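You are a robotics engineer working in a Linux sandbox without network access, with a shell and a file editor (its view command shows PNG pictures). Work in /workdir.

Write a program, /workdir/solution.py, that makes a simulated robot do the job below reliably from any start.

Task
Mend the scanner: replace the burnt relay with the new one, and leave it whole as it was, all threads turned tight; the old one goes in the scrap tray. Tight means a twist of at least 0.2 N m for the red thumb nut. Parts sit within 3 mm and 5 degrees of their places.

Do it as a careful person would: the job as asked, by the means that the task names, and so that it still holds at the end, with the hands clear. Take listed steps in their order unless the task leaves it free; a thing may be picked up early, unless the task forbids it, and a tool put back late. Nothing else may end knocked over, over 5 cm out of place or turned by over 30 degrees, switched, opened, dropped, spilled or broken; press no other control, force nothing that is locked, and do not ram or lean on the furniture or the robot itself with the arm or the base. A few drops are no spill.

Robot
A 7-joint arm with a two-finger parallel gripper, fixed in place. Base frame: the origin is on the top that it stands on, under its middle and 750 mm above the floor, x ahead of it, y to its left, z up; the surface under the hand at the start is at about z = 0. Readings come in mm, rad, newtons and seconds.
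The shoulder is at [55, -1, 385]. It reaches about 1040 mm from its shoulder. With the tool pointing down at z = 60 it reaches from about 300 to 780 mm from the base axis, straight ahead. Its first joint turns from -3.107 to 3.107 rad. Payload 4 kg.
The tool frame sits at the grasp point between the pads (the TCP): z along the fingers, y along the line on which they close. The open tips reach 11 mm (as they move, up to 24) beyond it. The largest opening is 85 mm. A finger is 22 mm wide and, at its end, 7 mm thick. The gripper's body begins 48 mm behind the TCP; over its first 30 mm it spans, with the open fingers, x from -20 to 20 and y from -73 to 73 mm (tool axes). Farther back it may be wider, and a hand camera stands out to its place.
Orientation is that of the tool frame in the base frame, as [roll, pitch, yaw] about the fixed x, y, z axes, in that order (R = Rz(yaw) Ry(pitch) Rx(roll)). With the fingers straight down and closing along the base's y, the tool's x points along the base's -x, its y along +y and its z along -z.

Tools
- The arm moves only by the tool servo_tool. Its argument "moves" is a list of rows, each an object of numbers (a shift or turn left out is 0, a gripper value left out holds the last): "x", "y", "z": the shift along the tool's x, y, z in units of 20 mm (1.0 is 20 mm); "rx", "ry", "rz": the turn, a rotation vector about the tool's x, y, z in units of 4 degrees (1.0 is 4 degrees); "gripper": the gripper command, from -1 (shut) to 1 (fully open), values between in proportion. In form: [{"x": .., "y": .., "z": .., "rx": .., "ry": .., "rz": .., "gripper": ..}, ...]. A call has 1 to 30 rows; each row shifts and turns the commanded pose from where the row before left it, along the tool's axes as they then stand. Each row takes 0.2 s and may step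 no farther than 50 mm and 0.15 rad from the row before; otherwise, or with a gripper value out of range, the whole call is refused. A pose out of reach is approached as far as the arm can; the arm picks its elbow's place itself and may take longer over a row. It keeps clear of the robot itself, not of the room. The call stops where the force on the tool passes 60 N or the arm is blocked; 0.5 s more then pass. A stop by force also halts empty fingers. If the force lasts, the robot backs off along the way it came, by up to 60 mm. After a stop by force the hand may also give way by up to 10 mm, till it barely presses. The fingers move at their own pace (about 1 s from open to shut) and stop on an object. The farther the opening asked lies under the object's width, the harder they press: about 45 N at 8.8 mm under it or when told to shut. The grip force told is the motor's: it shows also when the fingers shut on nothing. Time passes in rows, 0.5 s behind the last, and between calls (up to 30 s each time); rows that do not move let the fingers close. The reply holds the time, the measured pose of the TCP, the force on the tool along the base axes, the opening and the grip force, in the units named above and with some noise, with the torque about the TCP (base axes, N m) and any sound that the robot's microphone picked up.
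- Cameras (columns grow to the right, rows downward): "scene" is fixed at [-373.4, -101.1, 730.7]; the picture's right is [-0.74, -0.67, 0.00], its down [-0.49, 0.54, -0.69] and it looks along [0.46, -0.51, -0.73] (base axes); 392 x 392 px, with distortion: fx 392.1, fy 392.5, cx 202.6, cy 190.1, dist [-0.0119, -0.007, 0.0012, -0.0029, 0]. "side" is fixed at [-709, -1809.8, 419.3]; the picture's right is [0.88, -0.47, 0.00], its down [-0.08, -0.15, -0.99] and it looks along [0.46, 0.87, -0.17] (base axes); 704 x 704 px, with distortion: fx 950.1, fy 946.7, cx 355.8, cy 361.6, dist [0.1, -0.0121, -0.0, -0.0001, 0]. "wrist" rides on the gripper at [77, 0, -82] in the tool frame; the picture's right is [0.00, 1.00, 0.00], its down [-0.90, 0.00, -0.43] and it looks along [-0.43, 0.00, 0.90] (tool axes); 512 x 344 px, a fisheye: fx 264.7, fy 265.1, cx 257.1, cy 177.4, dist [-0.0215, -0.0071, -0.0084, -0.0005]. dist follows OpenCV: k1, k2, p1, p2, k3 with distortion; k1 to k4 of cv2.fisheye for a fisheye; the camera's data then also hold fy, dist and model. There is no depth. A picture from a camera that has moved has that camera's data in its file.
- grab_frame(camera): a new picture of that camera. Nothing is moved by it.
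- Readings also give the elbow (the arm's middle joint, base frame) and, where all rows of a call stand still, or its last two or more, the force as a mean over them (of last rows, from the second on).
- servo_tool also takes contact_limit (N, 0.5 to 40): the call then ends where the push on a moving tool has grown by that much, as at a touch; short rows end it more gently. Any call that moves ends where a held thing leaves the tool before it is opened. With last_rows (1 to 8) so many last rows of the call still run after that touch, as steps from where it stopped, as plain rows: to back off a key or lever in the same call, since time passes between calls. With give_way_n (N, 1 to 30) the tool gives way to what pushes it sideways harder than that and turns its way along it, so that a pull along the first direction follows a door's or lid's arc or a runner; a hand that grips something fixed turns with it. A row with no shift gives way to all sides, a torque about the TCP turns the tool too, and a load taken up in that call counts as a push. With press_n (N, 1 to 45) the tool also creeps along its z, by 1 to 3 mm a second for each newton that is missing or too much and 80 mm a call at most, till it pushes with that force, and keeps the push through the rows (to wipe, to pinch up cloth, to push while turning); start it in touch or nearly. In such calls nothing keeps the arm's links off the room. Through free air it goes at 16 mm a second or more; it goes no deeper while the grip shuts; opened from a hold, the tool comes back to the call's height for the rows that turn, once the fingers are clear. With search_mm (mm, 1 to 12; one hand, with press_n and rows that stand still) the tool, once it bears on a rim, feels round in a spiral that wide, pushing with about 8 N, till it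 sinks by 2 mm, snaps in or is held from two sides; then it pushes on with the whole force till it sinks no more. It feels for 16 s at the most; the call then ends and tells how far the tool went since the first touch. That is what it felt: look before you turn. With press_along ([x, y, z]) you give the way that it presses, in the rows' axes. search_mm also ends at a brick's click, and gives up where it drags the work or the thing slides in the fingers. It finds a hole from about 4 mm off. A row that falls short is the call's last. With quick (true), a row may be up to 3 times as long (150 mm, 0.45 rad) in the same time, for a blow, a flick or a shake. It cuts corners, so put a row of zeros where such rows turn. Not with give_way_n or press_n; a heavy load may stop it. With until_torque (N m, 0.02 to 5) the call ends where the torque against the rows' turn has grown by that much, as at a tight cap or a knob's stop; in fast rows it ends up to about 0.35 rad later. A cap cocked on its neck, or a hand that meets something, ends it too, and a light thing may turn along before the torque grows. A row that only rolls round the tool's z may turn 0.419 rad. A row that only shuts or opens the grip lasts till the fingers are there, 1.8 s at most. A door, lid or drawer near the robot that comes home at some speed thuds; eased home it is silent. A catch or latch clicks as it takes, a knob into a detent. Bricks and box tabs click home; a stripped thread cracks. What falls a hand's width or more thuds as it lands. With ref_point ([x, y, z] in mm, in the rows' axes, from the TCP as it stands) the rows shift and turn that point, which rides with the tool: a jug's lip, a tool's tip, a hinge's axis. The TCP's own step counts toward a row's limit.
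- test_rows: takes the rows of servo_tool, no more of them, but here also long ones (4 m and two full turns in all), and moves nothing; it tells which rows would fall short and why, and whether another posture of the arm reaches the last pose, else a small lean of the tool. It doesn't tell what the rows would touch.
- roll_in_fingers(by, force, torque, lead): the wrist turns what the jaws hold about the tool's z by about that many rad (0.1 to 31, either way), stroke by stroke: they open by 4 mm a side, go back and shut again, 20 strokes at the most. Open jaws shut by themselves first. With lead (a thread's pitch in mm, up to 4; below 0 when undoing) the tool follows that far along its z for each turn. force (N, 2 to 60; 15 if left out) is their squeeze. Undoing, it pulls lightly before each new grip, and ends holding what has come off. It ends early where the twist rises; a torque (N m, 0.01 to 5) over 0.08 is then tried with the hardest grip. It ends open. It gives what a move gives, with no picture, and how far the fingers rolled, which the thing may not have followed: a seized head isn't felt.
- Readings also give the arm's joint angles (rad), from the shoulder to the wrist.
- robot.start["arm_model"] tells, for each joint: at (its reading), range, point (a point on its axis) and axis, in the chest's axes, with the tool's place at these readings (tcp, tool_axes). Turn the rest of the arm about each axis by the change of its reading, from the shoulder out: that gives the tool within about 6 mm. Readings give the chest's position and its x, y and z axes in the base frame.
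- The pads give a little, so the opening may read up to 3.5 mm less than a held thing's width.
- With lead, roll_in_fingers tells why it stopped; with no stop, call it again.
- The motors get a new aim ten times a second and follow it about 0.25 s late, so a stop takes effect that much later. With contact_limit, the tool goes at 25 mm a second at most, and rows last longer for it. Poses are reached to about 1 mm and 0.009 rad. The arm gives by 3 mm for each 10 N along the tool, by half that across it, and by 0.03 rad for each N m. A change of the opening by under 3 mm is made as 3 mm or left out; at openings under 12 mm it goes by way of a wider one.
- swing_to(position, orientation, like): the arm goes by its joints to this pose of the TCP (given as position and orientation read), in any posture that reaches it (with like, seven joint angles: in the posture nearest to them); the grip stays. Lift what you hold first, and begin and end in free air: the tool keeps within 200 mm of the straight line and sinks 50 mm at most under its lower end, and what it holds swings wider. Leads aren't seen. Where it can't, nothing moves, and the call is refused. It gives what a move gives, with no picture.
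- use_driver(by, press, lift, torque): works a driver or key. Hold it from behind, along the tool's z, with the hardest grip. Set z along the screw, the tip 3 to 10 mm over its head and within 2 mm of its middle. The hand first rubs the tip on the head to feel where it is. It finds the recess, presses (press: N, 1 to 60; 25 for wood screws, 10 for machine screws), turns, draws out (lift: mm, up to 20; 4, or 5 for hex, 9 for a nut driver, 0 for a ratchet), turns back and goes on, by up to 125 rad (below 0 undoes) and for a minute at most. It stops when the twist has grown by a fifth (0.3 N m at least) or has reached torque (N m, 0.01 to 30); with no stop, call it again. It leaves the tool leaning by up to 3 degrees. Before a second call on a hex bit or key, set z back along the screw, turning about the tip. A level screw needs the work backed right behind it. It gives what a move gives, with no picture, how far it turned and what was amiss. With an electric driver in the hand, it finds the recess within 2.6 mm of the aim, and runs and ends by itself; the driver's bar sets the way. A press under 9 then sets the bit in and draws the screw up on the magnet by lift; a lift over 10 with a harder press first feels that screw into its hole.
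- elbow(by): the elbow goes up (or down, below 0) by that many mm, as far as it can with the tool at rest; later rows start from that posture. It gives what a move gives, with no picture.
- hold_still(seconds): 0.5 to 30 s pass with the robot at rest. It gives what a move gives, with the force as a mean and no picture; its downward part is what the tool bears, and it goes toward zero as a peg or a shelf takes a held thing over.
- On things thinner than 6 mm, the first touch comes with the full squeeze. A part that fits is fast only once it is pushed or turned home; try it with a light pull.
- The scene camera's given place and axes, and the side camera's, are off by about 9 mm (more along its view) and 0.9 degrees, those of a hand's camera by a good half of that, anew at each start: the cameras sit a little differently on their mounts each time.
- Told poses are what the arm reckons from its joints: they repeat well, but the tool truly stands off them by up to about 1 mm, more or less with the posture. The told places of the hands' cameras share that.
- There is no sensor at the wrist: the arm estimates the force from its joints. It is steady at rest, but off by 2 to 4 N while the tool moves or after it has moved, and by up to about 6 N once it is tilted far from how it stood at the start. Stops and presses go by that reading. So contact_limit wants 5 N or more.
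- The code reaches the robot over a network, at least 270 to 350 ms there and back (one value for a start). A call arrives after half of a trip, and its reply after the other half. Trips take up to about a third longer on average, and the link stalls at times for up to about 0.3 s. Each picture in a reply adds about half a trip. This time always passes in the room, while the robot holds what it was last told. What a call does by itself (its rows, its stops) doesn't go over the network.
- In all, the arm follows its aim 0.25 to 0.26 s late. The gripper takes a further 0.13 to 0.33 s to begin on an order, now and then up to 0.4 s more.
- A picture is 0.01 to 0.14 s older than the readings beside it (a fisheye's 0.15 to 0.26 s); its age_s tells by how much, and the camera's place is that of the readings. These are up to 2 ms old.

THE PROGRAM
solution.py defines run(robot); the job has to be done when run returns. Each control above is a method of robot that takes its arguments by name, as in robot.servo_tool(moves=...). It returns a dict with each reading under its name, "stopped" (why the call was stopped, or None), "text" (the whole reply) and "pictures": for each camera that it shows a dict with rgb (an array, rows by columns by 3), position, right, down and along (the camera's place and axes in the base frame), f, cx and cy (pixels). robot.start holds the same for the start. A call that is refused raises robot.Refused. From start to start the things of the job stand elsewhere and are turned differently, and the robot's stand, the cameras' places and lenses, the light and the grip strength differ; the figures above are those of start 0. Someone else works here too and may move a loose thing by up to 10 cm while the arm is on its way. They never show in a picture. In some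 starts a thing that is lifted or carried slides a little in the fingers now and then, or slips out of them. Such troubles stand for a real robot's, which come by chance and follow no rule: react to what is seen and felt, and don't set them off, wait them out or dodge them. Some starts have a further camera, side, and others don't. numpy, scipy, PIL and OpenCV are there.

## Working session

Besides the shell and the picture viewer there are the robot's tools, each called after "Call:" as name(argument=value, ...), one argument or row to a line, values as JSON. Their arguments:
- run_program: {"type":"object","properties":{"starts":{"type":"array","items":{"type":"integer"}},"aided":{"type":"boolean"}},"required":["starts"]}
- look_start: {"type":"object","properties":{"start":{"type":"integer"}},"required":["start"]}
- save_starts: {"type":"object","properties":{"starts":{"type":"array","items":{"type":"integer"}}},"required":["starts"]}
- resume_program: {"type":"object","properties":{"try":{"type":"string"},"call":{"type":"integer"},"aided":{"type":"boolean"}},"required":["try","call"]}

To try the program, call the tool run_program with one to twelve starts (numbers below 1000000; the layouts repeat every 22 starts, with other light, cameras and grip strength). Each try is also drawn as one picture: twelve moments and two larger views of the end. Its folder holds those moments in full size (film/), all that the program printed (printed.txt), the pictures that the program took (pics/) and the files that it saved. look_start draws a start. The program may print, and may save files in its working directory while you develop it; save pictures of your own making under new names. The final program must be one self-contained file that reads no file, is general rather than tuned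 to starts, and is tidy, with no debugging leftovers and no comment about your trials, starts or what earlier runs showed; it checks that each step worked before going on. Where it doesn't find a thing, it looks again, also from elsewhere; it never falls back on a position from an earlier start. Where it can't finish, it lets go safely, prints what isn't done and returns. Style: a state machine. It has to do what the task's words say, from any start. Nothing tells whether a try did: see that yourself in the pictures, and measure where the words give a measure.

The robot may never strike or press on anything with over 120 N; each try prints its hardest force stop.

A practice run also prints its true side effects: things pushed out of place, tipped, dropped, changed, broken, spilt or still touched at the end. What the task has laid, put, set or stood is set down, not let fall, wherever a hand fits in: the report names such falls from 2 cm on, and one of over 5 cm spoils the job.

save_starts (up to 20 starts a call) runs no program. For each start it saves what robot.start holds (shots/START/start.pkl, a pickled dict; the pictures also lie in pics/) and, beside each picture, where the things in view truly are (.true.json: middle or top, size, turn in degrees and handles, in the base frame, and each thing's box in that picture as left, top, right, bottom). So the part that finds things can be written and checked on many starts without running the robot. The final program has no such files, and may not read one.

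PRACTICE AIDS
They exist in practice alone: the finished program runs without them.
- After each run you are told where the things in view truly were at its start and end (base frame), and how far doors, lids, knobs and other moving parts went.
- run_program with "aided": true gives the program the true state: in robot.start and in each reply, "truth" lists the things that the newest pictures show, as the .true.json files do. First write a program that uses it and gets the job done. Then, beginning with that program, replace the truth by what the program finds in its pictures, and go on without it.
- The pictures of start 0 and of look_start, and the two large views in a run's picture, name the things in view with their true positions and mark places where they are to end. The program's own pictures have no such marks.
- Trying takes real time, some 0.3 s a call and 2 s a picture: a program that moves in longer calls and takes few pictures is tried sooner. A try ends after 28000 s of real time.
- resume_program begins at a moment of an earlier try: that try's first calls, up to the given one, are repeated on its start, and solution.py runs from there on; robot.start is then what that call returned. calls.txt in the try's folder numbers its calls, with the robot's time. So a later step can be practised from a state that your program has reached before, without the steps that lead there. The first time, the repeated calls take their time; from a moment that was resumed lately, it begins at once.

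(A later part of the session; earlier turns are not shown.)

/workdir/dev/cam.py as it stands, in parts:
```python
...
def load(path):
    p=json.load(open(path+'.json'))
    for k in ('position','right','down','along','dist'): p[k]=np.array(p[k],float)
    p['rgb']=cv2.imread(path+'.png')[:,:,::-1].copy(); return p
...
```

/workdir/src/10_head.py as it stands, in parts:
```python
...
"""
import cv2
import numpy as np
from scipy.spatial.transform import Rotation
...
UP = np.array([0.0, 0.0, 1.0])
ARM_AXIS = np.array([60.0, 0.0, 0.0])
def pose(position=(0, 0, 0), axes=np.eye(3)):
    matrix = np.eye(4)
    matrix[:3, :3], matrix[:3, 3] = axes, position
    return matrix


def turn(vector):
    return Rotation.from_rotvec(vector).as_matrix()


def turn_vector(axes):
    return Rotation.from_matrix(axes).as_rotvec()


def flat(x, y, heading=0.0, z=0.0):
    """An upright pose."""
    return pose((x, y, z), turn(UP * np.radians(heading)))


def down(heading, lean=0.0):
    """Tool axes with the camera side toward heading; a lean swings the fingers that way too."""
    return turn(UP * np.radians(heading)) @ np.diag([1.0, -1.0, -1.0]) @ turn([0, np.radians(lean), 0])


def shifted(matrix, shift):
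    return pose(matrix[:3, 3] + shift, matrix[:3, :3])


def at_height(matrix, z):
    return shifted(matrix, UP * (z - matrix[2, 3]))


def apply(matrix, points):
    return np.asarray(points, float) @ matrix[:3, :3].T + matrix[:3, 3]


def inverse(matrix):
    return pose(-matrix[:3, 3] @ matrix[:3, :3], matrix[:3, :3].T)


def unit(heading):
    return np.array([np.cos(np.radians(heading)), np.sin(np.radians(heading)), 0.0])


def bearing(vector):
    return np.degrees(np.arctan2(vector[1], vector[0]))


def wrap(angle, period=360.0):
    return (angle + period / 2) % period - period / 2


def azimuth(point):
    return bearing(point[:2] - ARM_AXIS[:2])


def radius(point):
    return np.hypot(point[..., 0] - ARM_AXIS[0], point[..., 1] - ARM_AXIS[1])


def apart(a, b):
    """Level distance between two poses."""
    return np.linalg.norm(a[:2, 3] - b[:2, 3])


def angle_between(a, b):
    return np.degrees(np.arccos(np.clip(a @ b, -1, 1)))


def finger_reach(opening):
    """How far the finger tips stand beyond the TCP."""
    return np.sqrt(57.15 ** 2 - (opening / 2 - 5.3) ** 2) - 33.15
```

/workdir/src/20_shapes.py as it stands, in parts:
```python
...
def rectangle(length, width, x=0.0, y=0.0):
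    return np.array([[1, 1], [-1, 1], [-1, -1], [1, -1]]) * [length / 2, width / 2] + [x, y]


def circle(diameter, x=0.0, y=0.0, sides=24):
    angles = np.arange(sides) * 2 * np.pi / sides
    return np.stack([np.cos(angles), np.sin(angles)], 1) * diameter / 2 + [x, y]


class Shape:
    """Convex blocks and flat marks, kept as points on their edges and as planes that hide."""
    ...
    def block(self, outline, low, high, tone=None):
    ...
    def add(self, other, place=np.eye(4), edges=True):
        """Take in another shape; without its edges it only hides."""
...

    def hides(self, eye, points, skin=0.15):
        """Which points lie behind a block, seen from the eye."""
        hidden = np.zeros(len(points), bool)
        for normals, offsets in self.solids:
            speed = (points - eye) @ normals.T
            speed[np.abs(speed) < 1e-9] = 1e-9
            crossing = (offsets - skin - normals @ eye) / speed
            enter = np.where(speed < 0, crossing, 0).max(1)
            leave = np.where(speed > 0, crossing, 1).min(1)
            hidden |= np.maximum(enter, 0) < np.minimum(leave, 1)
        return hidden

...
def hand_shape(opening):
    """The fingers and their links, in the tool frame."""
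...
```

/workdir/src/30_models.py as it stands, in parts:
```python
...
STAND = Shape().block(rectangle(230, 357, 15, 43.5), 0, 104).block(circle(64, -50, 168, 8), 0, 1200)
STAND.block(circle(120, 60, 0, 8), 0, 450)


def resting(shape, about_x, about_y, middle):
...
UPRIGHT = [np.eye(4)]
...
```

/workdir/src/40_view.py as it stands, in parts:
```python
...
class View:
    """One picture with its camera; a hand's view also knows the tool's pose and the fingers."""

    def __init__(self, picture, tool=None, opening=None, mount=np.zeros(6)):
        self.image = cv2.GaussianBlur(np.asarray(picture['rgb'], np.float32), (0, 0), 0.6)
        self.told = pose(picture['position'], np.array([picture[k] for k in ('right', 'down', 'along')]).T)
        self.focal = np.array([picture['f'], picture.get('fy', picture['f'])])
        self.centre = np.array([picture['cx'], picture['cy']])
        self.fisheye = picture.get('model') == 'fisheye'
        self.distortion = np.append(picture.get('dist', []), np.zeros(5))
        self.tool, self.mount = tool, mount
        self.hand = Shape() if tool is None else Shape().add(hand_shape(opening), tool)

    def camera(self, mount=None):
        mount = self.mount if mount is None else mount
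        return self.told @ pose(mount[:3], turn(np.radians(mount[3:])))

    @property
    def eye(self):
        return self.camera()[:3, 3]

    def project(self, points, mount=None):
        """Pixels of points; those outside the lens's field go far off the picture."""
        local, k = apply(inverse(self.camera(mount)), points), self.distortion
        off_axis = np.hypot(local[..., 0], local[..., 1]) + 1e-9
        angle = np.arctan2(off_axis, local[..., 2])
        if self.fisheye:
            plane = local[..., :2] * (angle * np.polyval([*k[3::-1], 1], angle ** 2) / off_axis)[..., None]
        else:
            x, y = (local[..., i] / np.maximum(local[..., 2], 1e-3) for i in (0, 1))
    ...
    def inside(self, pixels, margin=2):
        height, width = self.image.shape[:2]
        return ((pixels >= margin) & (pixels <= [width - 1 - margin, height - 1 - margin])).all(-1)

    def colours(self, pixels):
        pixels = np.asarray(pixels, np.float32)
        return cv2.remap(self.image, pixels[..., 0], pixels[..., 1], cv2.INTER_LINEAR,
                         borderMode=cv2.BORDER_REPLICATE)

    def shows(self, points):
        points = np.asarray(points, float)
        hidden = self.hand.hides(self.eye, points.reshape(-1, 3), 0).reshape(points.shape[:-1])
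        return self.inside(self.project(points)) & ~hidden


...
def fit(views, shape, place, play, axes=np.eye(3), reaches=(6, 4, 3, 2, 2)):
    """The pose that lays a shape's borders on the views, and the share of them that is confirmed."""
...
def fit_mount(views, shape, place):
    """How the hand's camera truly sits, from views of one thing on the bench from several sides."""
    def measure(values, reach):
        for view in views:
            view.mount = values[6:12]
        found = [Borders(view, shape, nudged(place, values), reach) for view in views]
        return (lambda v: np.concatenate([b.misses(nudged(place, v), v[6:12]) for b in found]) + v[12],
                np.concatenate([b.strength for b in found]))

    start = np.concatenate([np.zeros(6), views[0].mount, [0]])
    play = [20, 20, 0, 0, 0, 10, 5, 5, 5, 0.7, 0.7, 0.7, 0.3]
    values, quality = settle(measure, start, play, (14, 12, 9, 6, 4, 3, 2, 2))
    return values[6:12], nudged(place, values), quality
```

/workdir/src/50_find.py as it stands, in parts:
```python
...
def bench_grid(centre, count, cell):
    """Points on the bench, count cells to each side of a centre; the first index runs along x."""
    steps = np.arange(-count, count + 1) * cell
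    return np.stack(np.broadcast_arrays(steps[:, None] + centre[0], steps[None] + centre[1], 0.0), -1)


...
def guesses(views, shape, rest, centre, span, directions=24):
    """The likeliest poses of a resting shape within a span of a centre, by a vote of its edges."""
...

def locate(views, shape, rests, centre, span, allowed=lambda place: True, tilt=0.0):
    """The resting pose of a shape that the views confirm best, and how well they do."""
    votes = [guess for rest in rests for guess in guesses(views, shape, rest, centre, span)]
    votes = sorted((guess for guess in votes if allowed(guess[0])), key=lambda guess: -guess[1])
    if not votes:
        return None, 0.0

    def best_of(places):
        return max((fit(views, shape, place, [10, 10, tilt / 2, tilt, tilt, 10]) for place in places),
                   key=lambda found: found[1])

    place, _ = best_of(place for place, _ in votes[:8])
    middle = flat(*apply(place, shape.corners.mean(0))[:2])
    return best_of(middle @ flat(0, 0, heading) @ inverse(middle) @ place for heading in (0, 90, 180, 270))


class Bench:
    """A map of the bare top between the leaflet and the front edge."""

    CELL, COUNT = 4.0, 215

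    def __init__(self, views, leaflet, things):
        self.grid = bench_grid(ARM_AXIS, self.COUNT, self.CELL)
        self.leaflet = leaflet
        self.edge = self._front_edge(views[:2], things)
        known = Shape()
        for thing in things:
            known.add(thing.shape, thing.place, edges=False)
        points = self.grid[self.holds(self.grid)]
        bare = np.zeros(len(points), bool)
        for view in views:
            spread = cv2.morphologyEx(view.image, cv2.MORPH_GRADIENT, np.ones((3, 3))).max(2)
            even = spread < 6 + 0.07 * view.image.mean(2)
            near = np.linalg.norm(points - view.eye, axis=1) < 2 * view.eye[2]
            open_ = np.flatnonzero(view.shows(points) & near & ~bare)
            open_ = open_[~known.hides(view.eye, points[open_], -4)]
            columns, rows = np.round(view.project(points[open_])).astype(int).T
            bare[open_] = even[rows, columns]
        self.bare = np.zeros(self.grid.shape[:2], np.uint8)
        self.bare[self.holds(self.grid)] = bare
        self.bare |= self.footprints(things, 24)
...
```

View /tmp/a.png

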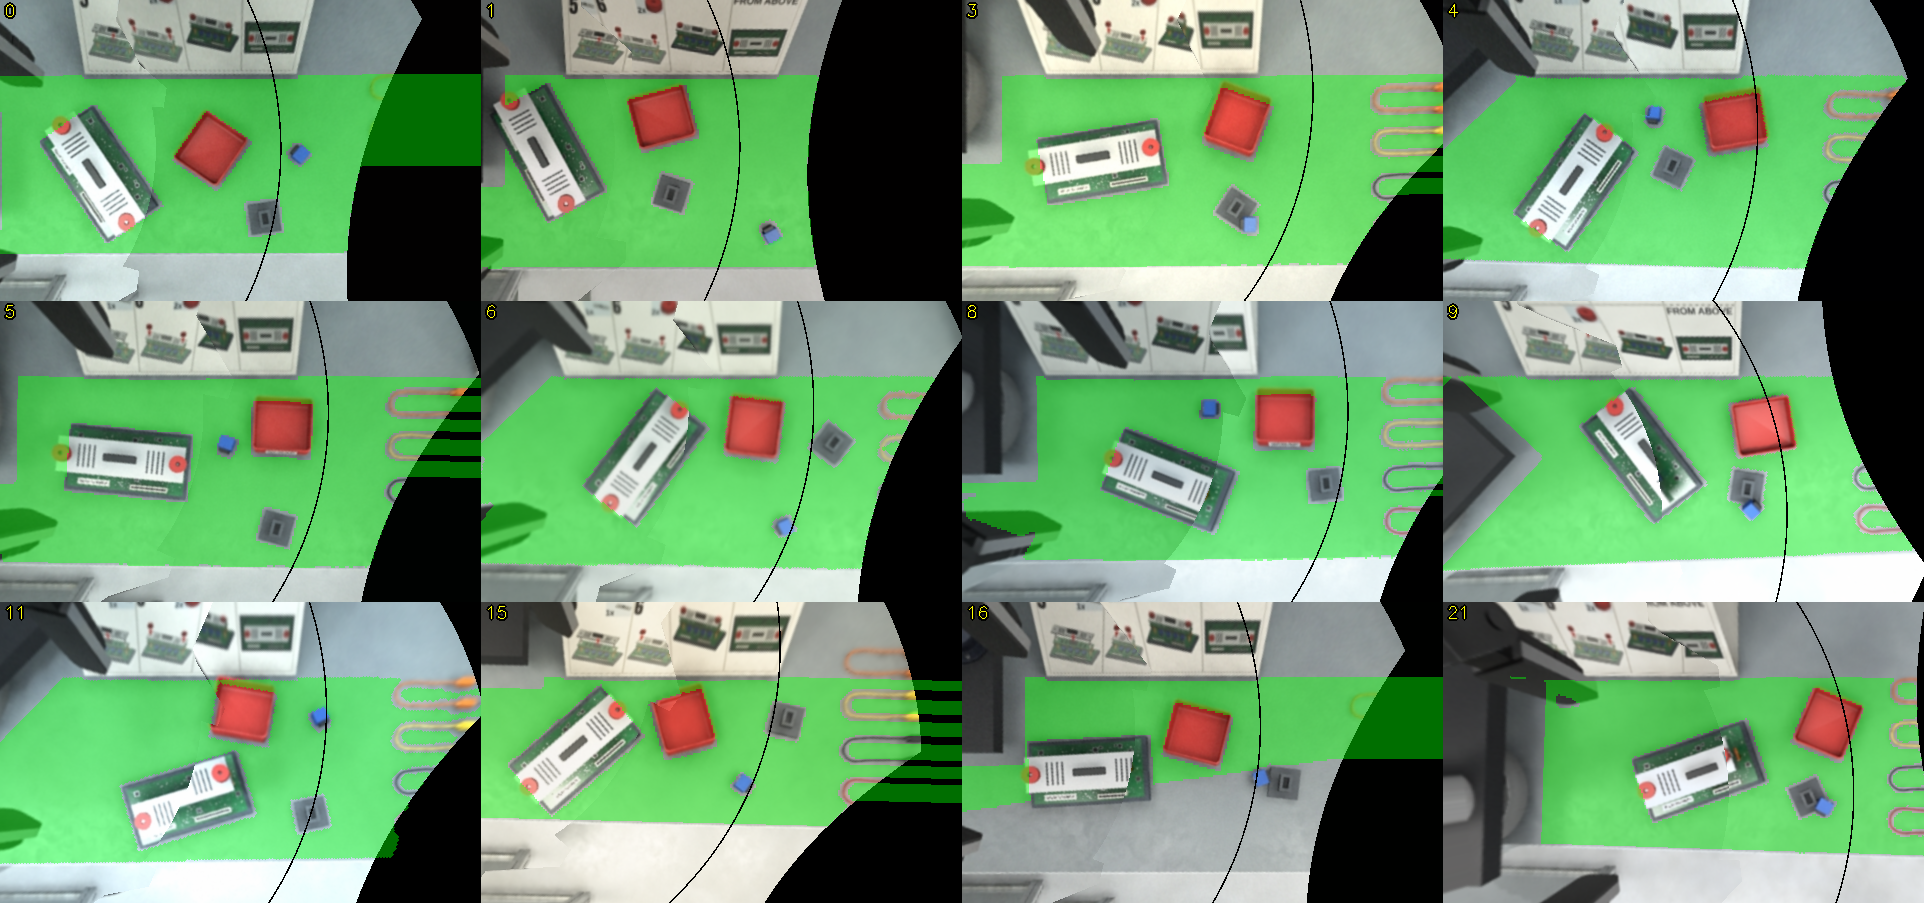

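```bash
cd /workdir; cut -c1-210 runs/012_start2/printed.txt | tail -75; ls runs/012_start2; tail -5 runs/012_start2/calls.txt | cut -c1-300
```

```text
cw 774.4 [321.3 244.1 115.3] e [-0.2 -1.9 -5.3] [-11.  10.  -7.] F [-1.7, -1.0, 1.0] T [-0.11, 0.19, 0.04] op 24.9 28.8 stops so far: 1, the hardest at 60 N
cw 776.4 [319.5 245.8 114.9] e [-2.  -0.2 -5.5] [-3. 10. -3.] F [-7.1, -0.4, 2.1] T [0.22, 0.01, -0.14] op 24.9 28.9 stops so far: 1, the hardest at 60 N
cw 778.4 [321.  247.3 114.8] e [-0.5  1.3 -5.3] [-3. 11.  0.] F [-4.2, 0.8, 0.1] T [0.14, 0.1, -0.07] op 24.9 27.9 stops so far: 1, the hardest at 60 N
back 785.5 [322.4 246.  114.7] e [ 0.9  0.  -5.4] [2. 3. 0.] F [-1.8, 1.2, 0.5] T [0.29, -0.07, -0.05] op 26.4 36.4 stops so far: 1, the hardest at 60 N
cw 787.5 [321.4 244.3 114.3] e [-0.1 -1.7 -5.5] [-11.  11.  -7.] F [-3.6, -1.5, 1.9] T [-0.12, 0.05, 0.02] op 26.4 35.8 stops so far: 1, the hardest at 60 N
cw 789.3 [322.4 246.9 114.2] e [ 0.9  0.9 -5.4] [ -4.  -5. 543.] F [-1.6, 0.7, 0.1] T [0.12, -0.3, -0.11] op 25.5 33.6 stops so far: 1, the hardest at 60 N stopped in row 4: the torque grew by the amount asked;
pic wrist 
go 790.9 [322.5 246.9 114.2] e [0.1 0.  0. ] [-0.  2. 10.] F [1.0, -0.3, 0.0] T [0.19, -0.24, 0.14] op 25.5 28.0 stops so far: 1, the hardest at 60 N
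go 792.0 [322.5 246.9 114.2] e [0.1 0.  0. ] [ 3.  2. 10.] F [1.0, -1.0, 0.5] T [0.26, -0.24, 0.2] op 25.5 27.5 stops so far: 1, the hardest at 60 N
go 793.1 [322.5 246.9 114.2] e [0.1 0.  0. ] [3. 2. 9.] F [1.5, -1.0, 0.8] T [0.31, -0.13, 0.25] op 26.1 28.3 stops so far: 1, the hardest at 60 N
go 794.2 [322.5 246.9 114.2] e [0.1 0.  0. ] [ 3.  2. 17.] F [1.4, -0.8, 0.8] T [0.31, -0.14, 0.17] op 26.1 28.1 stops so far: 1, the hardest at 60 N
go 795.3 [322.5 246.8 114.2] e [ 0.1 -0.1  0. ] [ 3.  2. 19.] F [1.2, -0.8, 0.2] T [0.23, -0.16, 0.13] op 26.1 28.4 stops so far: 1, the hardest at 60 N
go 796.4 [322.5 246.8 114.2] e [ 0.1 -0.1  0. ] [ 2.  1. 11.] F [2.2, -1.1, 0.6] T [0.2, -0.03, 0.22] op 26.1 28.1 stops so far: 1, the hardest at 60 N
grip 40 797.8 [321.4 246.9 114.2] e [-1.  0.  0.] [ 4. -0.  1.] F [-0.8, 1.0, 1.1] T [0.03, -0.13, -0.09] op 40.9 0.1 stops so far: 1, the hardest at 60 N
go 799.2 [321.9 246.7 160.3] e [-0.5 -0.2  0.3] [-1.  5.  3.] F [-1.1, -0.2, 0.2] T [0.02, -0.29, -0.02] op 40.9 0.0 stops so far: 1, the hardest at 60 N
go 803.3 [384.   13.1 159.9] e [ 0.6 -0.4 -0.1] [2. 8. 4.] F [-1.0, 0.8, 0.1] T [-0.13, -0.18, -0.09] op 40.9 0.1 stops so far: 1, the hardest at 60 N
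go 805.2 [382.6  13.1  25.9] e [-0.8 -0.4 -0.1] [0. 9. 0.] F [-1.1, -0.4, -0.8] T [-0.07, -0.33, 0.05] op 40.9 0.0 stops so far: 1, the hardest at 60 N
go 806.2 [384.4  13.8  25.6] e [ 0.2 -0.1 -0.5] [-1.  7.  0.] F [-1.5, 0.2, 0.4] T [-0.11, -0.39, 0.11] op 40.9 0.1 stops so far: 1, the hardest at 60 N
grip 18 807.9 [384.3  13.7  25.5] e [ 0.1 -0.2 -0.6] [-1.  7.  9.] F [-1.6, 0.3, -0.2] T [-0.13, -0.4, 0.12] op 24.9 29.6 stops so far: 1, the hardest at 60 N
pic wrist 
go 810.2 [384.2  13.1 160.1] e [ 0.8 -0.4  0.1] [-1.  7. 11.] F [-1.6, 1.3, -0.2] T [-0.12, -0.2, 0.0] op 24.9 29.1 stops so far: 1, the hardest at 60 N
go 813.7 [469.5 343.7 159.1] e [ 0.6 -0.2 -0.9] [-2.  3.  6.] F [-1.4, -0.1, 0.9] T [0.17, -0.17, -0.06] op 24.9 29.8 stops so far: 1, the hardest at 60 N
go 815.5 [468.2 344.6 134.6] e [-0.7  0.7 -1.4] [-4.  2.  6.] F [-0.5, -0.9, 0.6] T [0.26, -0.01, -0.03] op 24.9 29.5 stops so far: 1, the hardest at 60 N
go 816.6 [469.  344.4 136.1] e [-0.6  1.2 -1.3] [-2.  3.  6.] F [-1.4, 0.6, 1.7] T [0.02, -0.19, -0.06] op 24.9 29.1 stops so far: 1, the hardest at 60 N
go 817.7 [469.1 343.3 135.7] e [-0.4  0.6 -1.6] [-2.  3.  6.] F [-2.1, 0.6, -0.5] T [0.04, -0.27, -0.06] op 24.9 28.9 stops so far: 1, the hardest at 60 N
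pic wrist 
go 820.1 [468.2 343.6 127.4] e [-0.7 -0.3  7.4] [-2.  3.  6.] F [-1.8, 0.5, -0.7] T [0.06, -0.19, -0.1] op 24.4 28.9 stops so far: 1, the hardest at 60 N stopped in row 5: the force on the tool changed by as mu
pic wrist 
roll {'by': 6.28, 'force': 20, 'torque': 0.35, 'lead': 1.0} 844.2 [467.3 343.5 127.1] e [-0.9 -0.1 -0.3] [   -7.    -3. -3136.] F [0.1, 0.5, 0.8] T [0.04, -0.12, -0.11] op 36.8 0.1 stops so far: 1, the hardest 
pic wrist 
time: 844.2
position: [467.3, 343.5, 127.1]
orientation: [-3.141, 0.002, 0.187]
wrist_force: [0.1, 0.5, 0.8]
mean force: [0.04, 0.6, 0.77]
torque: [0.04, -0.12, -0.11]
opening: 36.8
grip_force: 0.1
joint angles: [0.74, 0.846, 0.073, 1.529, -0.08, 0.77, -0.449]
elbow: [296.9, 208.9, 663.1]
chest position: [0.1, -0.0, 384.9]
chest axes: [[1.0, 0.0, 0.0], [0.0, 1.0, 0.0], [0.0, 0.0, 1.0]]
stops so far: 1, the hardest at 60 N
fingers rolled: 6.283
strokes: 3
go 850.6 [467.8 344.4 127.6] e [0.5 0.9 0.5] [-1.  3. -3.] F [-0.9, 0.1, -0.1] T [0.02, -0.23, 0.06] op 36.8 0.0 stops so far: 1, the hardest at 60 N
cw 857.1 [467.9 344.4 125.7] e [ 0.6  0.9 -1.4] [ -3.   1. 831.] F [-0.4, 0.0, 0.0] T [-0.11, -0.11, -0.05] op 38.0 0.2 stops so far: 1, the hardest at 60 N
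go 867.2 [467.5 344.2 126.3] e [-0.4 -0.2  0.6] [-4.  1.  8.] F [-1.2, 0.2, -0.6] T [0.14, -0.13, 0.06] op 38.0 0.1 stops so far: 1, the hardest at 60 N
cw 874.1 [467.3 344.1 124.4] e [-0.6 -0.3 -1.3] [ -2.   1. 838.] F [-0.1, 0.6, 0.2] T [-0.04, -0.02, -0.05] op 38.0 0.1 stops so far: 1, the hardest at 60 N
go 884.3 [467.2 344.4 124.2] e [-0.1  0.3 -0.2] [-0. -0.  4.] F [-0.4, 0.1, 0.5] T [0.02, 0.03, -0.14] op 38.0 0.0 stops so far: 1, the hardest at 60 N
cw 893.8 [467.4 344.1 123.4] e [ 0.1  0.  -1. ] [  0.   3. 840.] F [-0.6, -0.2, 0.9] T [0.13, -0.06, 0.0] op 38.0 0.0 stops so far: 1, the hardest at 60 N
go 904.0 [467.6 343.9 123.2] e [ 0.2 -0.2 -0.2] [-2. -0.  6.] F [-0.7, 0.3, -0.2] T [-0.08, -0.24, -0.18] op 38.0 0.2 stops so far: 1, the hardest at 60 N
cw 914.6 [467.4 344.1 121.7] e [ 0.   0.  -1.7] [  2.   4. 847.] F [-0.7, 0.4, 0.4] T [0.0, -0.11, -0.04] op 38.0 0.1 stops so far: 1, the hardest at 60 N
go 924.7 [467.  343.6 121.4] e [-0.4 -0.5 -0.3] [-4. -1.  4.] F [-0.4, -1.2, 0.2] T [0.24, 0.07, -0.02] op 38.0 0.1 stops so far: 1, the hardest at 60 N
cw 932.8 [467.6 344.6 120.7] e [ 0.2  0.5 -1. ] [ -4.   2. 835.] F [0.0, -0.6, 0.2] T [0.14, 0.02, -0.15] op 38.0 0.1 stops so far: 1, the hardest at 60 N
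roll {'by': 12, 'force': 20, 'torque': 0.35, 'lead': 1.0} 988.3 [467.1 344.4 118.8] e [-0.5 -0.2 -1.9] [ -5.   2. 813.] F [0.4, 0.1, 0.0] T [0.11, 0.09, -0.07] op 37.7 0.1 stops so far: 1, the hardest at 60 N f
pic wrist 
time: 988.3
position: [467.1, 344.4, 118.8]
orientation: [-3.141, -0.009, -1.318]
wrist_force: [0.4, 0.1, 0.0]
mean force: [0.23, 0.46, 0.52]
torque: [0.11, 0.09, -0.07]
opening: 37.7
grip_force: 0.1
joint angles: [1.082, 0.948, 0.667, 1.545, -0.686, 0.899, -1.496]
elbow: [228.1, 301.1, 627.1]
chest position: [0.1, -0.0, 384.9]
chest axes: [[1.0, 0.0, 0.0], [0.0, 1.0, 0.0], [0.0, 0.0, 1.0]]
stops so far: 1, the hardest at 60 N
fingers rolled: 9.634
strokes: 5
stopped: the twist at the wrist rose to the torque asked for
go 990.1 [467.2 344.7 168.8] e [0.1 0.3 0. ] [0. 0. 0.] F [-0.4, -0.1, -1.0] T [0.06, -0.16, -0.14] op 37.7 0.1 stops so far: 1, the hardest at 60 N
pic wrist 
calls.txt
film
film.png
pics
printed.txt
solution.py
323 932.8 s servo_tool
324 988.3 s roll_in_fingers
325 988.7 s grab_frame
326 990.1 s servo_tool
327 990.5 s grab_frame
```

```bash
cd /workdir; python - <<'E'
s=open('src/10_head.py').read()
s=s.replace("import cv2\n","import collections\nimport copy\n\nimport cv2\n")
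open('src/10_head.py','w').write(s.rstrip('\n')+'\n\n\n')
s=open('src/20_shapes.py').read()
s=s.replace('''    def hides(self, eye''','''    @property
    def middle(self):
        return (self.corners.min(0) + self.corners.max(0)) / 2

    def hides(self, eye''')
open('src/20_shapes.py','w').write(s.rstrip('\n')+'\n\n\n')
s=open('src/40_view.py').read()
s=s.replace("""        self.tool, self.mount = tool, mount
        self.hand = Shape() if tool is None else Shape().add(hand_shape(opening), tool)
""","""        self.mount = mount
        self.screen = Shape() if tool is None else Shape().add(hand_shape(opening), tool)

    def behind(self, things):
        \"\"\"The same view, knowing that these things hide what lies behind them.\"\"\"
        view = copy.copy(self)
        view.screen = solids_of(things).add(self.screen)
        return view
""")
s=s.replace("self.hand.hides","self.screen.hides")
s=s.replace("a hand's view also knows the tool's pose and the fingers","a hand's view also knows where the fingers are in the way")
s=s.replace("play = [20, 20, 0, 0, 0, 10, 5, 5, 5, 0.7, 0.7, 0.7, 0.3]","play = [20, 20, 0, 0, 0, 10, 8, 8, 8, 1.5, 1.5, 1.5, 0.3]")
open('src/40_view.py','w').write(s.rstrip('\n')+'\n\n\n')
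s=open('src/30_models.py').read()
s=s.replace("STAND.block(circle(120, 60, 0, 8), 0, 450)\n","STAND.block(circle(120, 60, 0, 8), 0, 450)\nWALL = Shape().block(rectangle(3000, 100, 0, 290), 0, 1200)\n")
s=s.rstrip('\n')+'''

FITTED, LOOSE, HELD, SCRAPPED, LOST = 'fitted', 'loose', 'held', 'scrapped', 'lost'


class Thing:
    """Something on the bench; its place is None while it is not known."""

    def __init__(self, name, shape, place=None, rests=UPRIGHT):
        self.name, self.shape, self.place, self.rests = name, shape, place, rests

    @property
    def middle(self):
        return apply(self.place, self.shape.middle)

    @property
    def top(self):
        return apply(self.place, self.shape.corners)[:, 2].max()


class Part(Thing):
    """A part of the scanner: its seat there, and the height and width at which it is pinched."""

    def __init__(self, name, shape, seat, height, width, rests=UPRIGHT, where=FITTED):
        super().__init__(name, shape, None, rests)
        self.seat, self.height, self.width, self.where = seat, height, width, where
        self.in_hand = None


def solids_of(things):
    shape = Shape()
    for thing in things:
        shape.add(thing.shape, thing.place, edges=False)
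    return shape


'''
open('src/30_models.py','w').write(s)
s=open('src/50_find.py').read()
s=s[:s.index("def locate(")]+'''def locate(views, shape, rests, centre, span, allowed=lambda place: True, tilt=0.0):
    """The resting pose of a shape that the views confirm best, and how well they do."""
    def plausible(place):
        return allowed(place) and any(view.shows(apply(place, shape.middle)) for view in views)

    def best_of(places):
        fits = (fit(views, shape, place, [10, 10, tilt / 2, tilt, tilt, 10]) for place in places)
        return max(fits, key=lambda found: found[1])

    votes = sorted((guess for rest in rests for guess in guesses(views, shape, rest, centre, span)),
                   key=lambda guess: -guess[1])
    likeliest = [place for place, _ in votes if plausible(place)][:8]
    if not likeliest:
        return None, 0.0
    place, _ = best_of(likeliest)
    middle = flat(*apply(place, shape.middle)[:2])
    return best_of(middle @ flat(0, 0, heading) @ inverse(middle) @ place for heading in (0, 90, 180, 270))


def front_edge(views, leaflet, things):
    """The straight step in brightness where the bench ends, as a pose whose +y side is the top."""
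    corners, best = solids_of(things).corners, (0.0, None)
    for angle in np.arange(-8, 8.1, 0.5):
        frame = leaflet @ flat(0, 0, angle)
        across = apply(inverse(frame), corners)[:, 1].min() - np.arange(0.0, 350, 3)
        lines = np.stack(np.broadcast_arrays(np.arange(-250.0, 251, 10)[None], across[:, None], 0.0), -1)
        steps = []
        for view in views:
            inner, outer = (view.project(apply(frame, lines + [0, side, 0])) for side in (4, -4))
            steps.append(np.clip((view.colours(outer) - view.colours(inner)).mean(2) / 16, -1, 1) * view.inside(outer))
        scores = np.abs(np.mean(steps, (0, 2))) * np.linspace(1, 0.6, len(across))
        if scores.max() > best[0]:
            best = scores.max(), frame @ flat(0, across[scores.argmax()])
    return best[1] if best[0] > 0.25 else leaflet @ flat(0, apply(inverse(leaflet), corners)[:, 1].min())


def stamp(canvas, cells, margin):
    """Fill the hull of some cells, grown by a margin."""
    grown = (cells[:, None] + circle(2 * margin, sides=12)[None]).reshape(-1, 2)
    cv2.fillConvexPoly(canvas, cv2.convexHull(np.round(grown[:, ::-1] * 16).astype(np.int32)), 1, shift=4)
    return canvas


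class Bench:
    """A map of the bare top between the leaflet and the front edge."""

    CELL, COUNT = 4.0, 215

    def __init__(self, views, leaflet, edge, things):
        self.grid = bench_grid(ARM_AXIS, self.COUNT, self.CELL)
        self.leaflet, self.edge = leaflet, edge
        strip = self.holds(self.grid)
        points, known = self.grid[strip], solids_of(things)
        bare = np.zeros(len(points), bool)
        for view in views:
            spread = cv2.morphologyEx(view.image, cv2.MORPH_GRADIENT, np.ones((3, 3))).max(2)
            even = spread < 6 + 0.07 * view.image.mean(2)
            near = np.linalg.norm(points - view.eye, axis=1) < 2 * view.eye[2]
            seen = np.flatnonzero(view.shows(points) & near & ~bare)
            seen = seen[~known.hides(view.eye, points[seen], -4)]
            columns, rows = np.round(view.project(points[seen])).astype(int).T
            bare[seen] = even[rows, columns]
        self.bare = np.zeros(strip.shape, np.uint8)
        self.bare[strip] = bare
        self.bare = cv2.medianBlur(self.bare | self.footprints(things, 24), 3) & strip

    def holds(self, points):
        return (apply(inverse(self.leaflet), points)[..., 1] < 0) & (apply(inverse(self.edge), points)[..., 1] > 0)

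    def footprints(self, things, margin):
        covered = np.zeros(self.grid.shape[:2], np.uint8)
        for thing in things:
            cells = (apply(thing.place, thing.shape.corners) - ARM_AXIS)[:, :2] / self.CELL + self.COUNT
            stamp(covered, cells, margin / self.CELL)
        return covered

    def spots(self, outline, headings, things, margin, stride=2):
        """Upright poses, in easy reach, where an outline lies on bare top clear of the things."""
        free = self.bare & ~self.footprints(things, 1)
        size = int((np.linalg.norm(outline, axis=1).max() + margin) / self.CELL) + 2
        handy = (radius(self.grid) > 290) & (radius(self.grid) < 680)
        found = []
        for heading in headings:
            cells = apply(flat(0, 0, heading), outline)[:, :2] / self.CELL + size
            kernel = stamp(np.zeros((2 * size + 1,) * 2, np.uint8), cells, margin / self.CELL)
            fits = (cv2.filter2D(1.0 - free, -1, kernel.astype(float)) < 0.5) & handy
            points = self.grid[::stride, ::stride][fits[::stride, ::stride]]
            found.append(np.column_stack([points[:, :2], np.full(len(points), heading)]))
        return np.vstack(found)

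    def rule_out(self, thing):
        self.bare &= ~self.footprints([thing], 4)


'''
open('src/50_find.py','w').write(s)
E
cat > src/60_arm.py <<'E'
# ---------------------------------------------------------------- moving

SHOULDER = ARM_AXIS + 385 * UP
UPPER_ARM, FOREARM, WRIST = 421.0, 314.0, 310.0
TWIST_LIMIT = 160.0
SLACK = 14.0    # how much wider than a part the fingers open for it


class Trouble(Exception):
    """A step did not work."""


def polar(tool):
    """A tool pose as azimuth, radius, height, the wrist's twist, and its swing about x and y."""
    axis = np.cross(-UP, tool[:3, 2])
    size = np.linalg.norm(axis)
    swing = axis / max(size, 1e-9) * np.arctan2(size, -tool[2, 2])
    around, heading = azimuth(tool[:3, 3]), bearing(turn(-swing) @ tool[:3, 0])
    return np.array([around, radius(tool[:3, 3]), tool[2, 3], wrap(heading - around), swing[0], swing[1]])


def from_polar(around, out, height, twisted, swing_x=0.0, swing_y=0.0):
    return pose(ARM_AXIS + unit(around) * out + UP * height, turn([swing_x, swing_y, 0]) @ down(around + twisted))


def twist(tool):
    return polar(tool)[3]


def lean(tool):
    return angle_between(tool[:3, 2], -UP)


def in_reach(tool):
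    wrist = apply(tool, -UP * WRIST) - SHOULDER
    span = np.linalg.norm(wrist)
    if not 255 < span < 716:
        return False
    pitch = np.arcsin(wrist[2] / span) - np.arccos((FOREARM ** 2 + span ** 2 - UPPER_ARM ** 2) / (2 * FOREARM * span))
    return angle_between(unit(bearing(wrist)) * np.cos(pitch) + UP * np.sin(pitch), tool[:3, 2]) < 112


def difference(start, end):
    """The shift and the turn vector from one pose to another, in the axes of the first."""
    step = inverse(start) @ end
    return step[:3, 3], turn_vector(step[:3, :3])


def rows_along(path):
    steps = (difference(start, end) for start, end in zip(path, path[1:]))
    return [dict(zip(('x', 'y', 'z', 'rx', 'ry', 'rz'), map(float, [*shift / 20, *np.degrees(vector) / 4])))
            for shift, vector in steps]


def grip_row(opening):
    return {'gripper': float(np.clip(opening / 42.5 - 1, -1, 1))}


def line(start, end, step):
    shift, vector = difference(start, end)
    count = int(max(np.linalg.norm(shift) / step, np.linalg.norm(vector) / 0.1)) + 1
    return [start @ pose(shift * share, turn(vector * share)) for share in np.linspace(0, 1, count + 1)]


def sweep(corners):
    """Poses through corners given in polar terms, slowing down at each."""
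    path = [from_polar(*corners[0])]
    for start, end in zip(corners, corners[1:]):
        change = np.abs(end - start)
        length = np.linalg.norm([np.radians(change[0]) * max(start[1], end[1]), change[1], change[2]])
        angle = np.radians(abs(end[0] + end[3] - start[0] - start[3])) + np.linalg.norm(change[4:])
        strides = max(length / 42, angle / 0.14)
        if strides > 0.01:
            count = int(strides + 2.3)
            paces = np.minimum(np.minimum(np.arange(count), np.arange(count)[::-1]) * 0.35 + 0.35, 1)
            path += [from_polar(*(start + (end - start) * share)) for share in np.cumsum(paces) / paces.sum()]
    return path


def hand_balls(opening):
    """Balls (x, y, z, radius) that fill the hand, in the tool frame."""
    half, tip = opening / 2, finger_reach(opening)
    balls = [(0, 0, -72, 24), (0, 0, -105, 42), (0, 0, -145, 42), (0, 0, -190, 46), (0, 0, -245, 48),
             (0, 0, -WRIST, 60), (85, 0, -103, 22), (60, 0, -120, 20), (-40, 0, -112, 25)]
    for side in (-1, 1):
        balls += [(x, side * (half + 3.5), tip - back, 3.5) for x in (-8, 0, 8) for back in (3, 13, 23, 33)]
        balls += [(0, side * (43 + half / 4), z, 20) for z in (-68, -90)]
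        balls += [(0, side * (half + 15), tip - 49, 15), (68, side * 25, -160, 25)]
    return np.array(balls, float)


class Room:
    """What the hand has to keep clear of."""

    def __init__(self, things):
        solids = solids_of(things).solids
        self.normals = np.vstack([normals for normals, _ in solids])
        self.offsets = np.concatenate([offsets for _, offsets in solids])
        self.firsts = np.cumsum([0] + [len(offsets) for _, offsets in solids[:-1]])

    def gaps(self, tool, balls):
        """Each ball's distance to the nearest thing, and to the bench."""
        points = apply(tool, balls[:, :3])
        distances = np.maximum.reduceat(points @ self.normals.T - self.offsets, self.firsts, axis=1).min(1)
        return distances - balls[:, 3], points[:, 2] - balls[:, 3]

    def clearance(self, path, balls):
        return min(np.min(self.gaps(tool, balls)) for tool in path)

    def admits(self, tool, opening, margin=8.0):
        """Whether the hand can come down to a pose; the fingers may pass closer than the rest."""
        if abs(twist(tool)) > TWIST_LIMIT or not (in_reach(tool) and in_reach(shifted(tool, 70 * UP))):
            return False
        balls = hand_balls(opening)
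        finger = balls[:, 3] < 5
        for rise in (0, 15, 30, 60, 100, 160):
            to_things, to_bench = self.gaps(shifted(tool, rise * UP), balls)
            if (to_things < np.where(finger, margin / 4, margin)).any() or (to_bench[~finger] < margin).any():
                return False
        return True


class Arm:
    """The robot's controls; every move is reckoned from the measured pose."""

    def __init__(self, robot):
        self.robot = robot
        self.mount = np.zeros(6)
        self.load, self.pinch = None, 0.0
        self._note(robot.start)

    def _note(self, reply):
        self.reply, self.opening = reply, reply['opening']
        self.tool = pose(reply['position'], Rotation.from_euler('xyz', reply['orientation']).as_matrix())
        if self.load:
            self.load.place = self.tool @ self.load.in_hand
            if self.opening < self.pinch - 5:
                part, self.load = self.load, None
                part.where = LOST
                raise Trouble(f'the {part.name} slipped out of the fingers')

    @property
    def height(self):
        return self.tool[2, 3]

    def view(self, picture):
        return View(picture, self.tool, self.opening, self.mount)

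    def look(self):
        return self.view(self.robot.grab_frame(camera='wrist')['pictures']['wrist'])

    def run(self, rows, **options):
        """Run rows; tells whether something stopped them."""
        for first in range(0, len(rows), 30):
            self._note(self.robot.servo_tool(moves=rows[first:first + 30], **options))
            if self.reply['stopped']:
                return True
        return False

    def follow(self, path):
        if self.run(rows_along(path)):
            raise Trouble(f"the arm was stopped: {self.reply['stopped']}")

    def can_follow(self, path):
        path = path[:-1:len(path) // 29 + 1] + path[-1:]
        try:
            return 'fall short' not in self.robot.test_rows(moves=rows_along(path))['text']
        except self.robot.Refused:
            return False

    def balls(self):
        balls = hand_balls(self.opening)
        if self.load:
            points = np.vstack([self.load.shape.corners, self.load.shape.edges[::3, 0]])
            balls = np.vstack([balls, np.column_stack([apply(self.load.in_hand, points), np.zeros(len(points))])])
        return balls

    def route(self, start, end, room, balls):
        """The lowest clear way up, round and down to a pose, or None."""
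        first, last = polar(start), polar(end)
        if start is self.tool and abs(first[3]) > 150:
            first[3] -= 360 * round((first[3] - np.degrees(self.reply['joint angles'][6])) / 360)
        if apart(start, end) < 6 and np.linalg.norm(difference(start, end)[1]) < 0.06:
            return sweep([first, last])
        needed = min(12.0, room.clearance([shifted(end, UP * 60)], balls) - 1)
        for height in max(first[2], last[2]) + np.array([0, 15, 30, 50, 75, 100, 130, 170, 220, 280]):
            over = [np.array([*corner[:2], height, *corner[3:]]) for corner in (first, last)]
            midway = (over[0] + over[1]) / 2 * [1, 0, 1, 0, 0, 0] + [0, 450, 0, 0, 0, 0]
            for corners in (over, [over[0], midway, over[1]]):
                across = sweep(corners)
                if all(map(in_reach, across)) and room.clearance(across, balls) >= needed:
                    return sweep([first, *corners, last])
        return None

    def travel(self, target, room):
        path = self.route(self.tool, target, room, self.balls())
        if path is None:
            raise Trouble('no clear way')
        if len(path) > 1:
            self.follow(path)
        if np.linalg.norm(difference(self.tool, target)[0]) > 12:
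            raise Trouble('the arm fell short of its aim')

    def steer(self, target, within=0.35):
        """Close the last gap to a pose in free air."""
        for _ in range(4):
            shift, vector = difference(self.tool, target)
            if np.linalg.norm(shift[:2]) < within and abs(shift[2]) < 1 and np.linalg.norm(vector) < within / 70:
                break
            self.follow(line(self.tool, target, 10))

    def feel(self, target, limit=6.0, step=5.0):
        """Go straight to a pose until something is touched; tells whether it was."""
        return self.run(rows_along(line(self.tool, target, step)), contact_limit=limit)

    def lower(self, target, limit=6.0, beyond=0.0, step=5.0):
        """Go down to a pose, or a little beyond to find what bears there; gives the height left over."""
        for _ in range(4):
            before = self.height
            touched = self.feel(shifted(target, -UP * beyond), limit, step)
            if not touched or self.height < target[2, 3] + 1.5 or self.height > before - 1.5:
                break
        return self.height - target[2, 3]

    def draw_up(self, height, limit, step=5.0):
        """Lift straight to a height unless something holds back; tells whether it got there."""
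        for _ in range(4):
            before = self.height
            if not self.feel(at_height(self.tool, height), limit, step):
                return True
            if self.height < before + 1.5:
                break
        return False

    def wiggle_in(self, force, reach):
        self.run([{}] * 3, press_n=force, search_mm=reach)

    def open(self, opening):
        self.load = None
        if abs(self.opening - opening) > 3:
            self.run([grip_row(opening)])

    def take(self, part, width):
        """Shut the fingers on a part and make sure that they hold something of its width."""
        self.run([grip_row(0)])
        if not -4.5 < self.opening - width < 3:
            found = self.opening
            self.open(width + SLACK)
            raise Trouble(f'the fingers shut to {found:.0f} mm on the {part.name}')
        part.where, part.in_hand = HELD, inverse(self.tool) @ part.place
        self.load, self.pinch = part, self.opening

    def roll(self, degrees, rise=0.0):
        """Rows that turn the tool about its axis, anticlockwise from above, while it rises."""
        count = int(abs(degrees) / 23.9) + 1
        return [{'rz': float(-degrees / count / 4), 'z': float(-rise / count / 20)}] * count

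    def twist_tight(self, torque):
        """Turn what is between the fingers clockwise; tells whether its twist rose to the torque."""
        self._note(self.robot.roll_in_fingers(by=2.0, force=20, torque=torque, lead=1.0))
        return 'rose to the torque' in self.reply['text']


E
```

```text
(no output)
```

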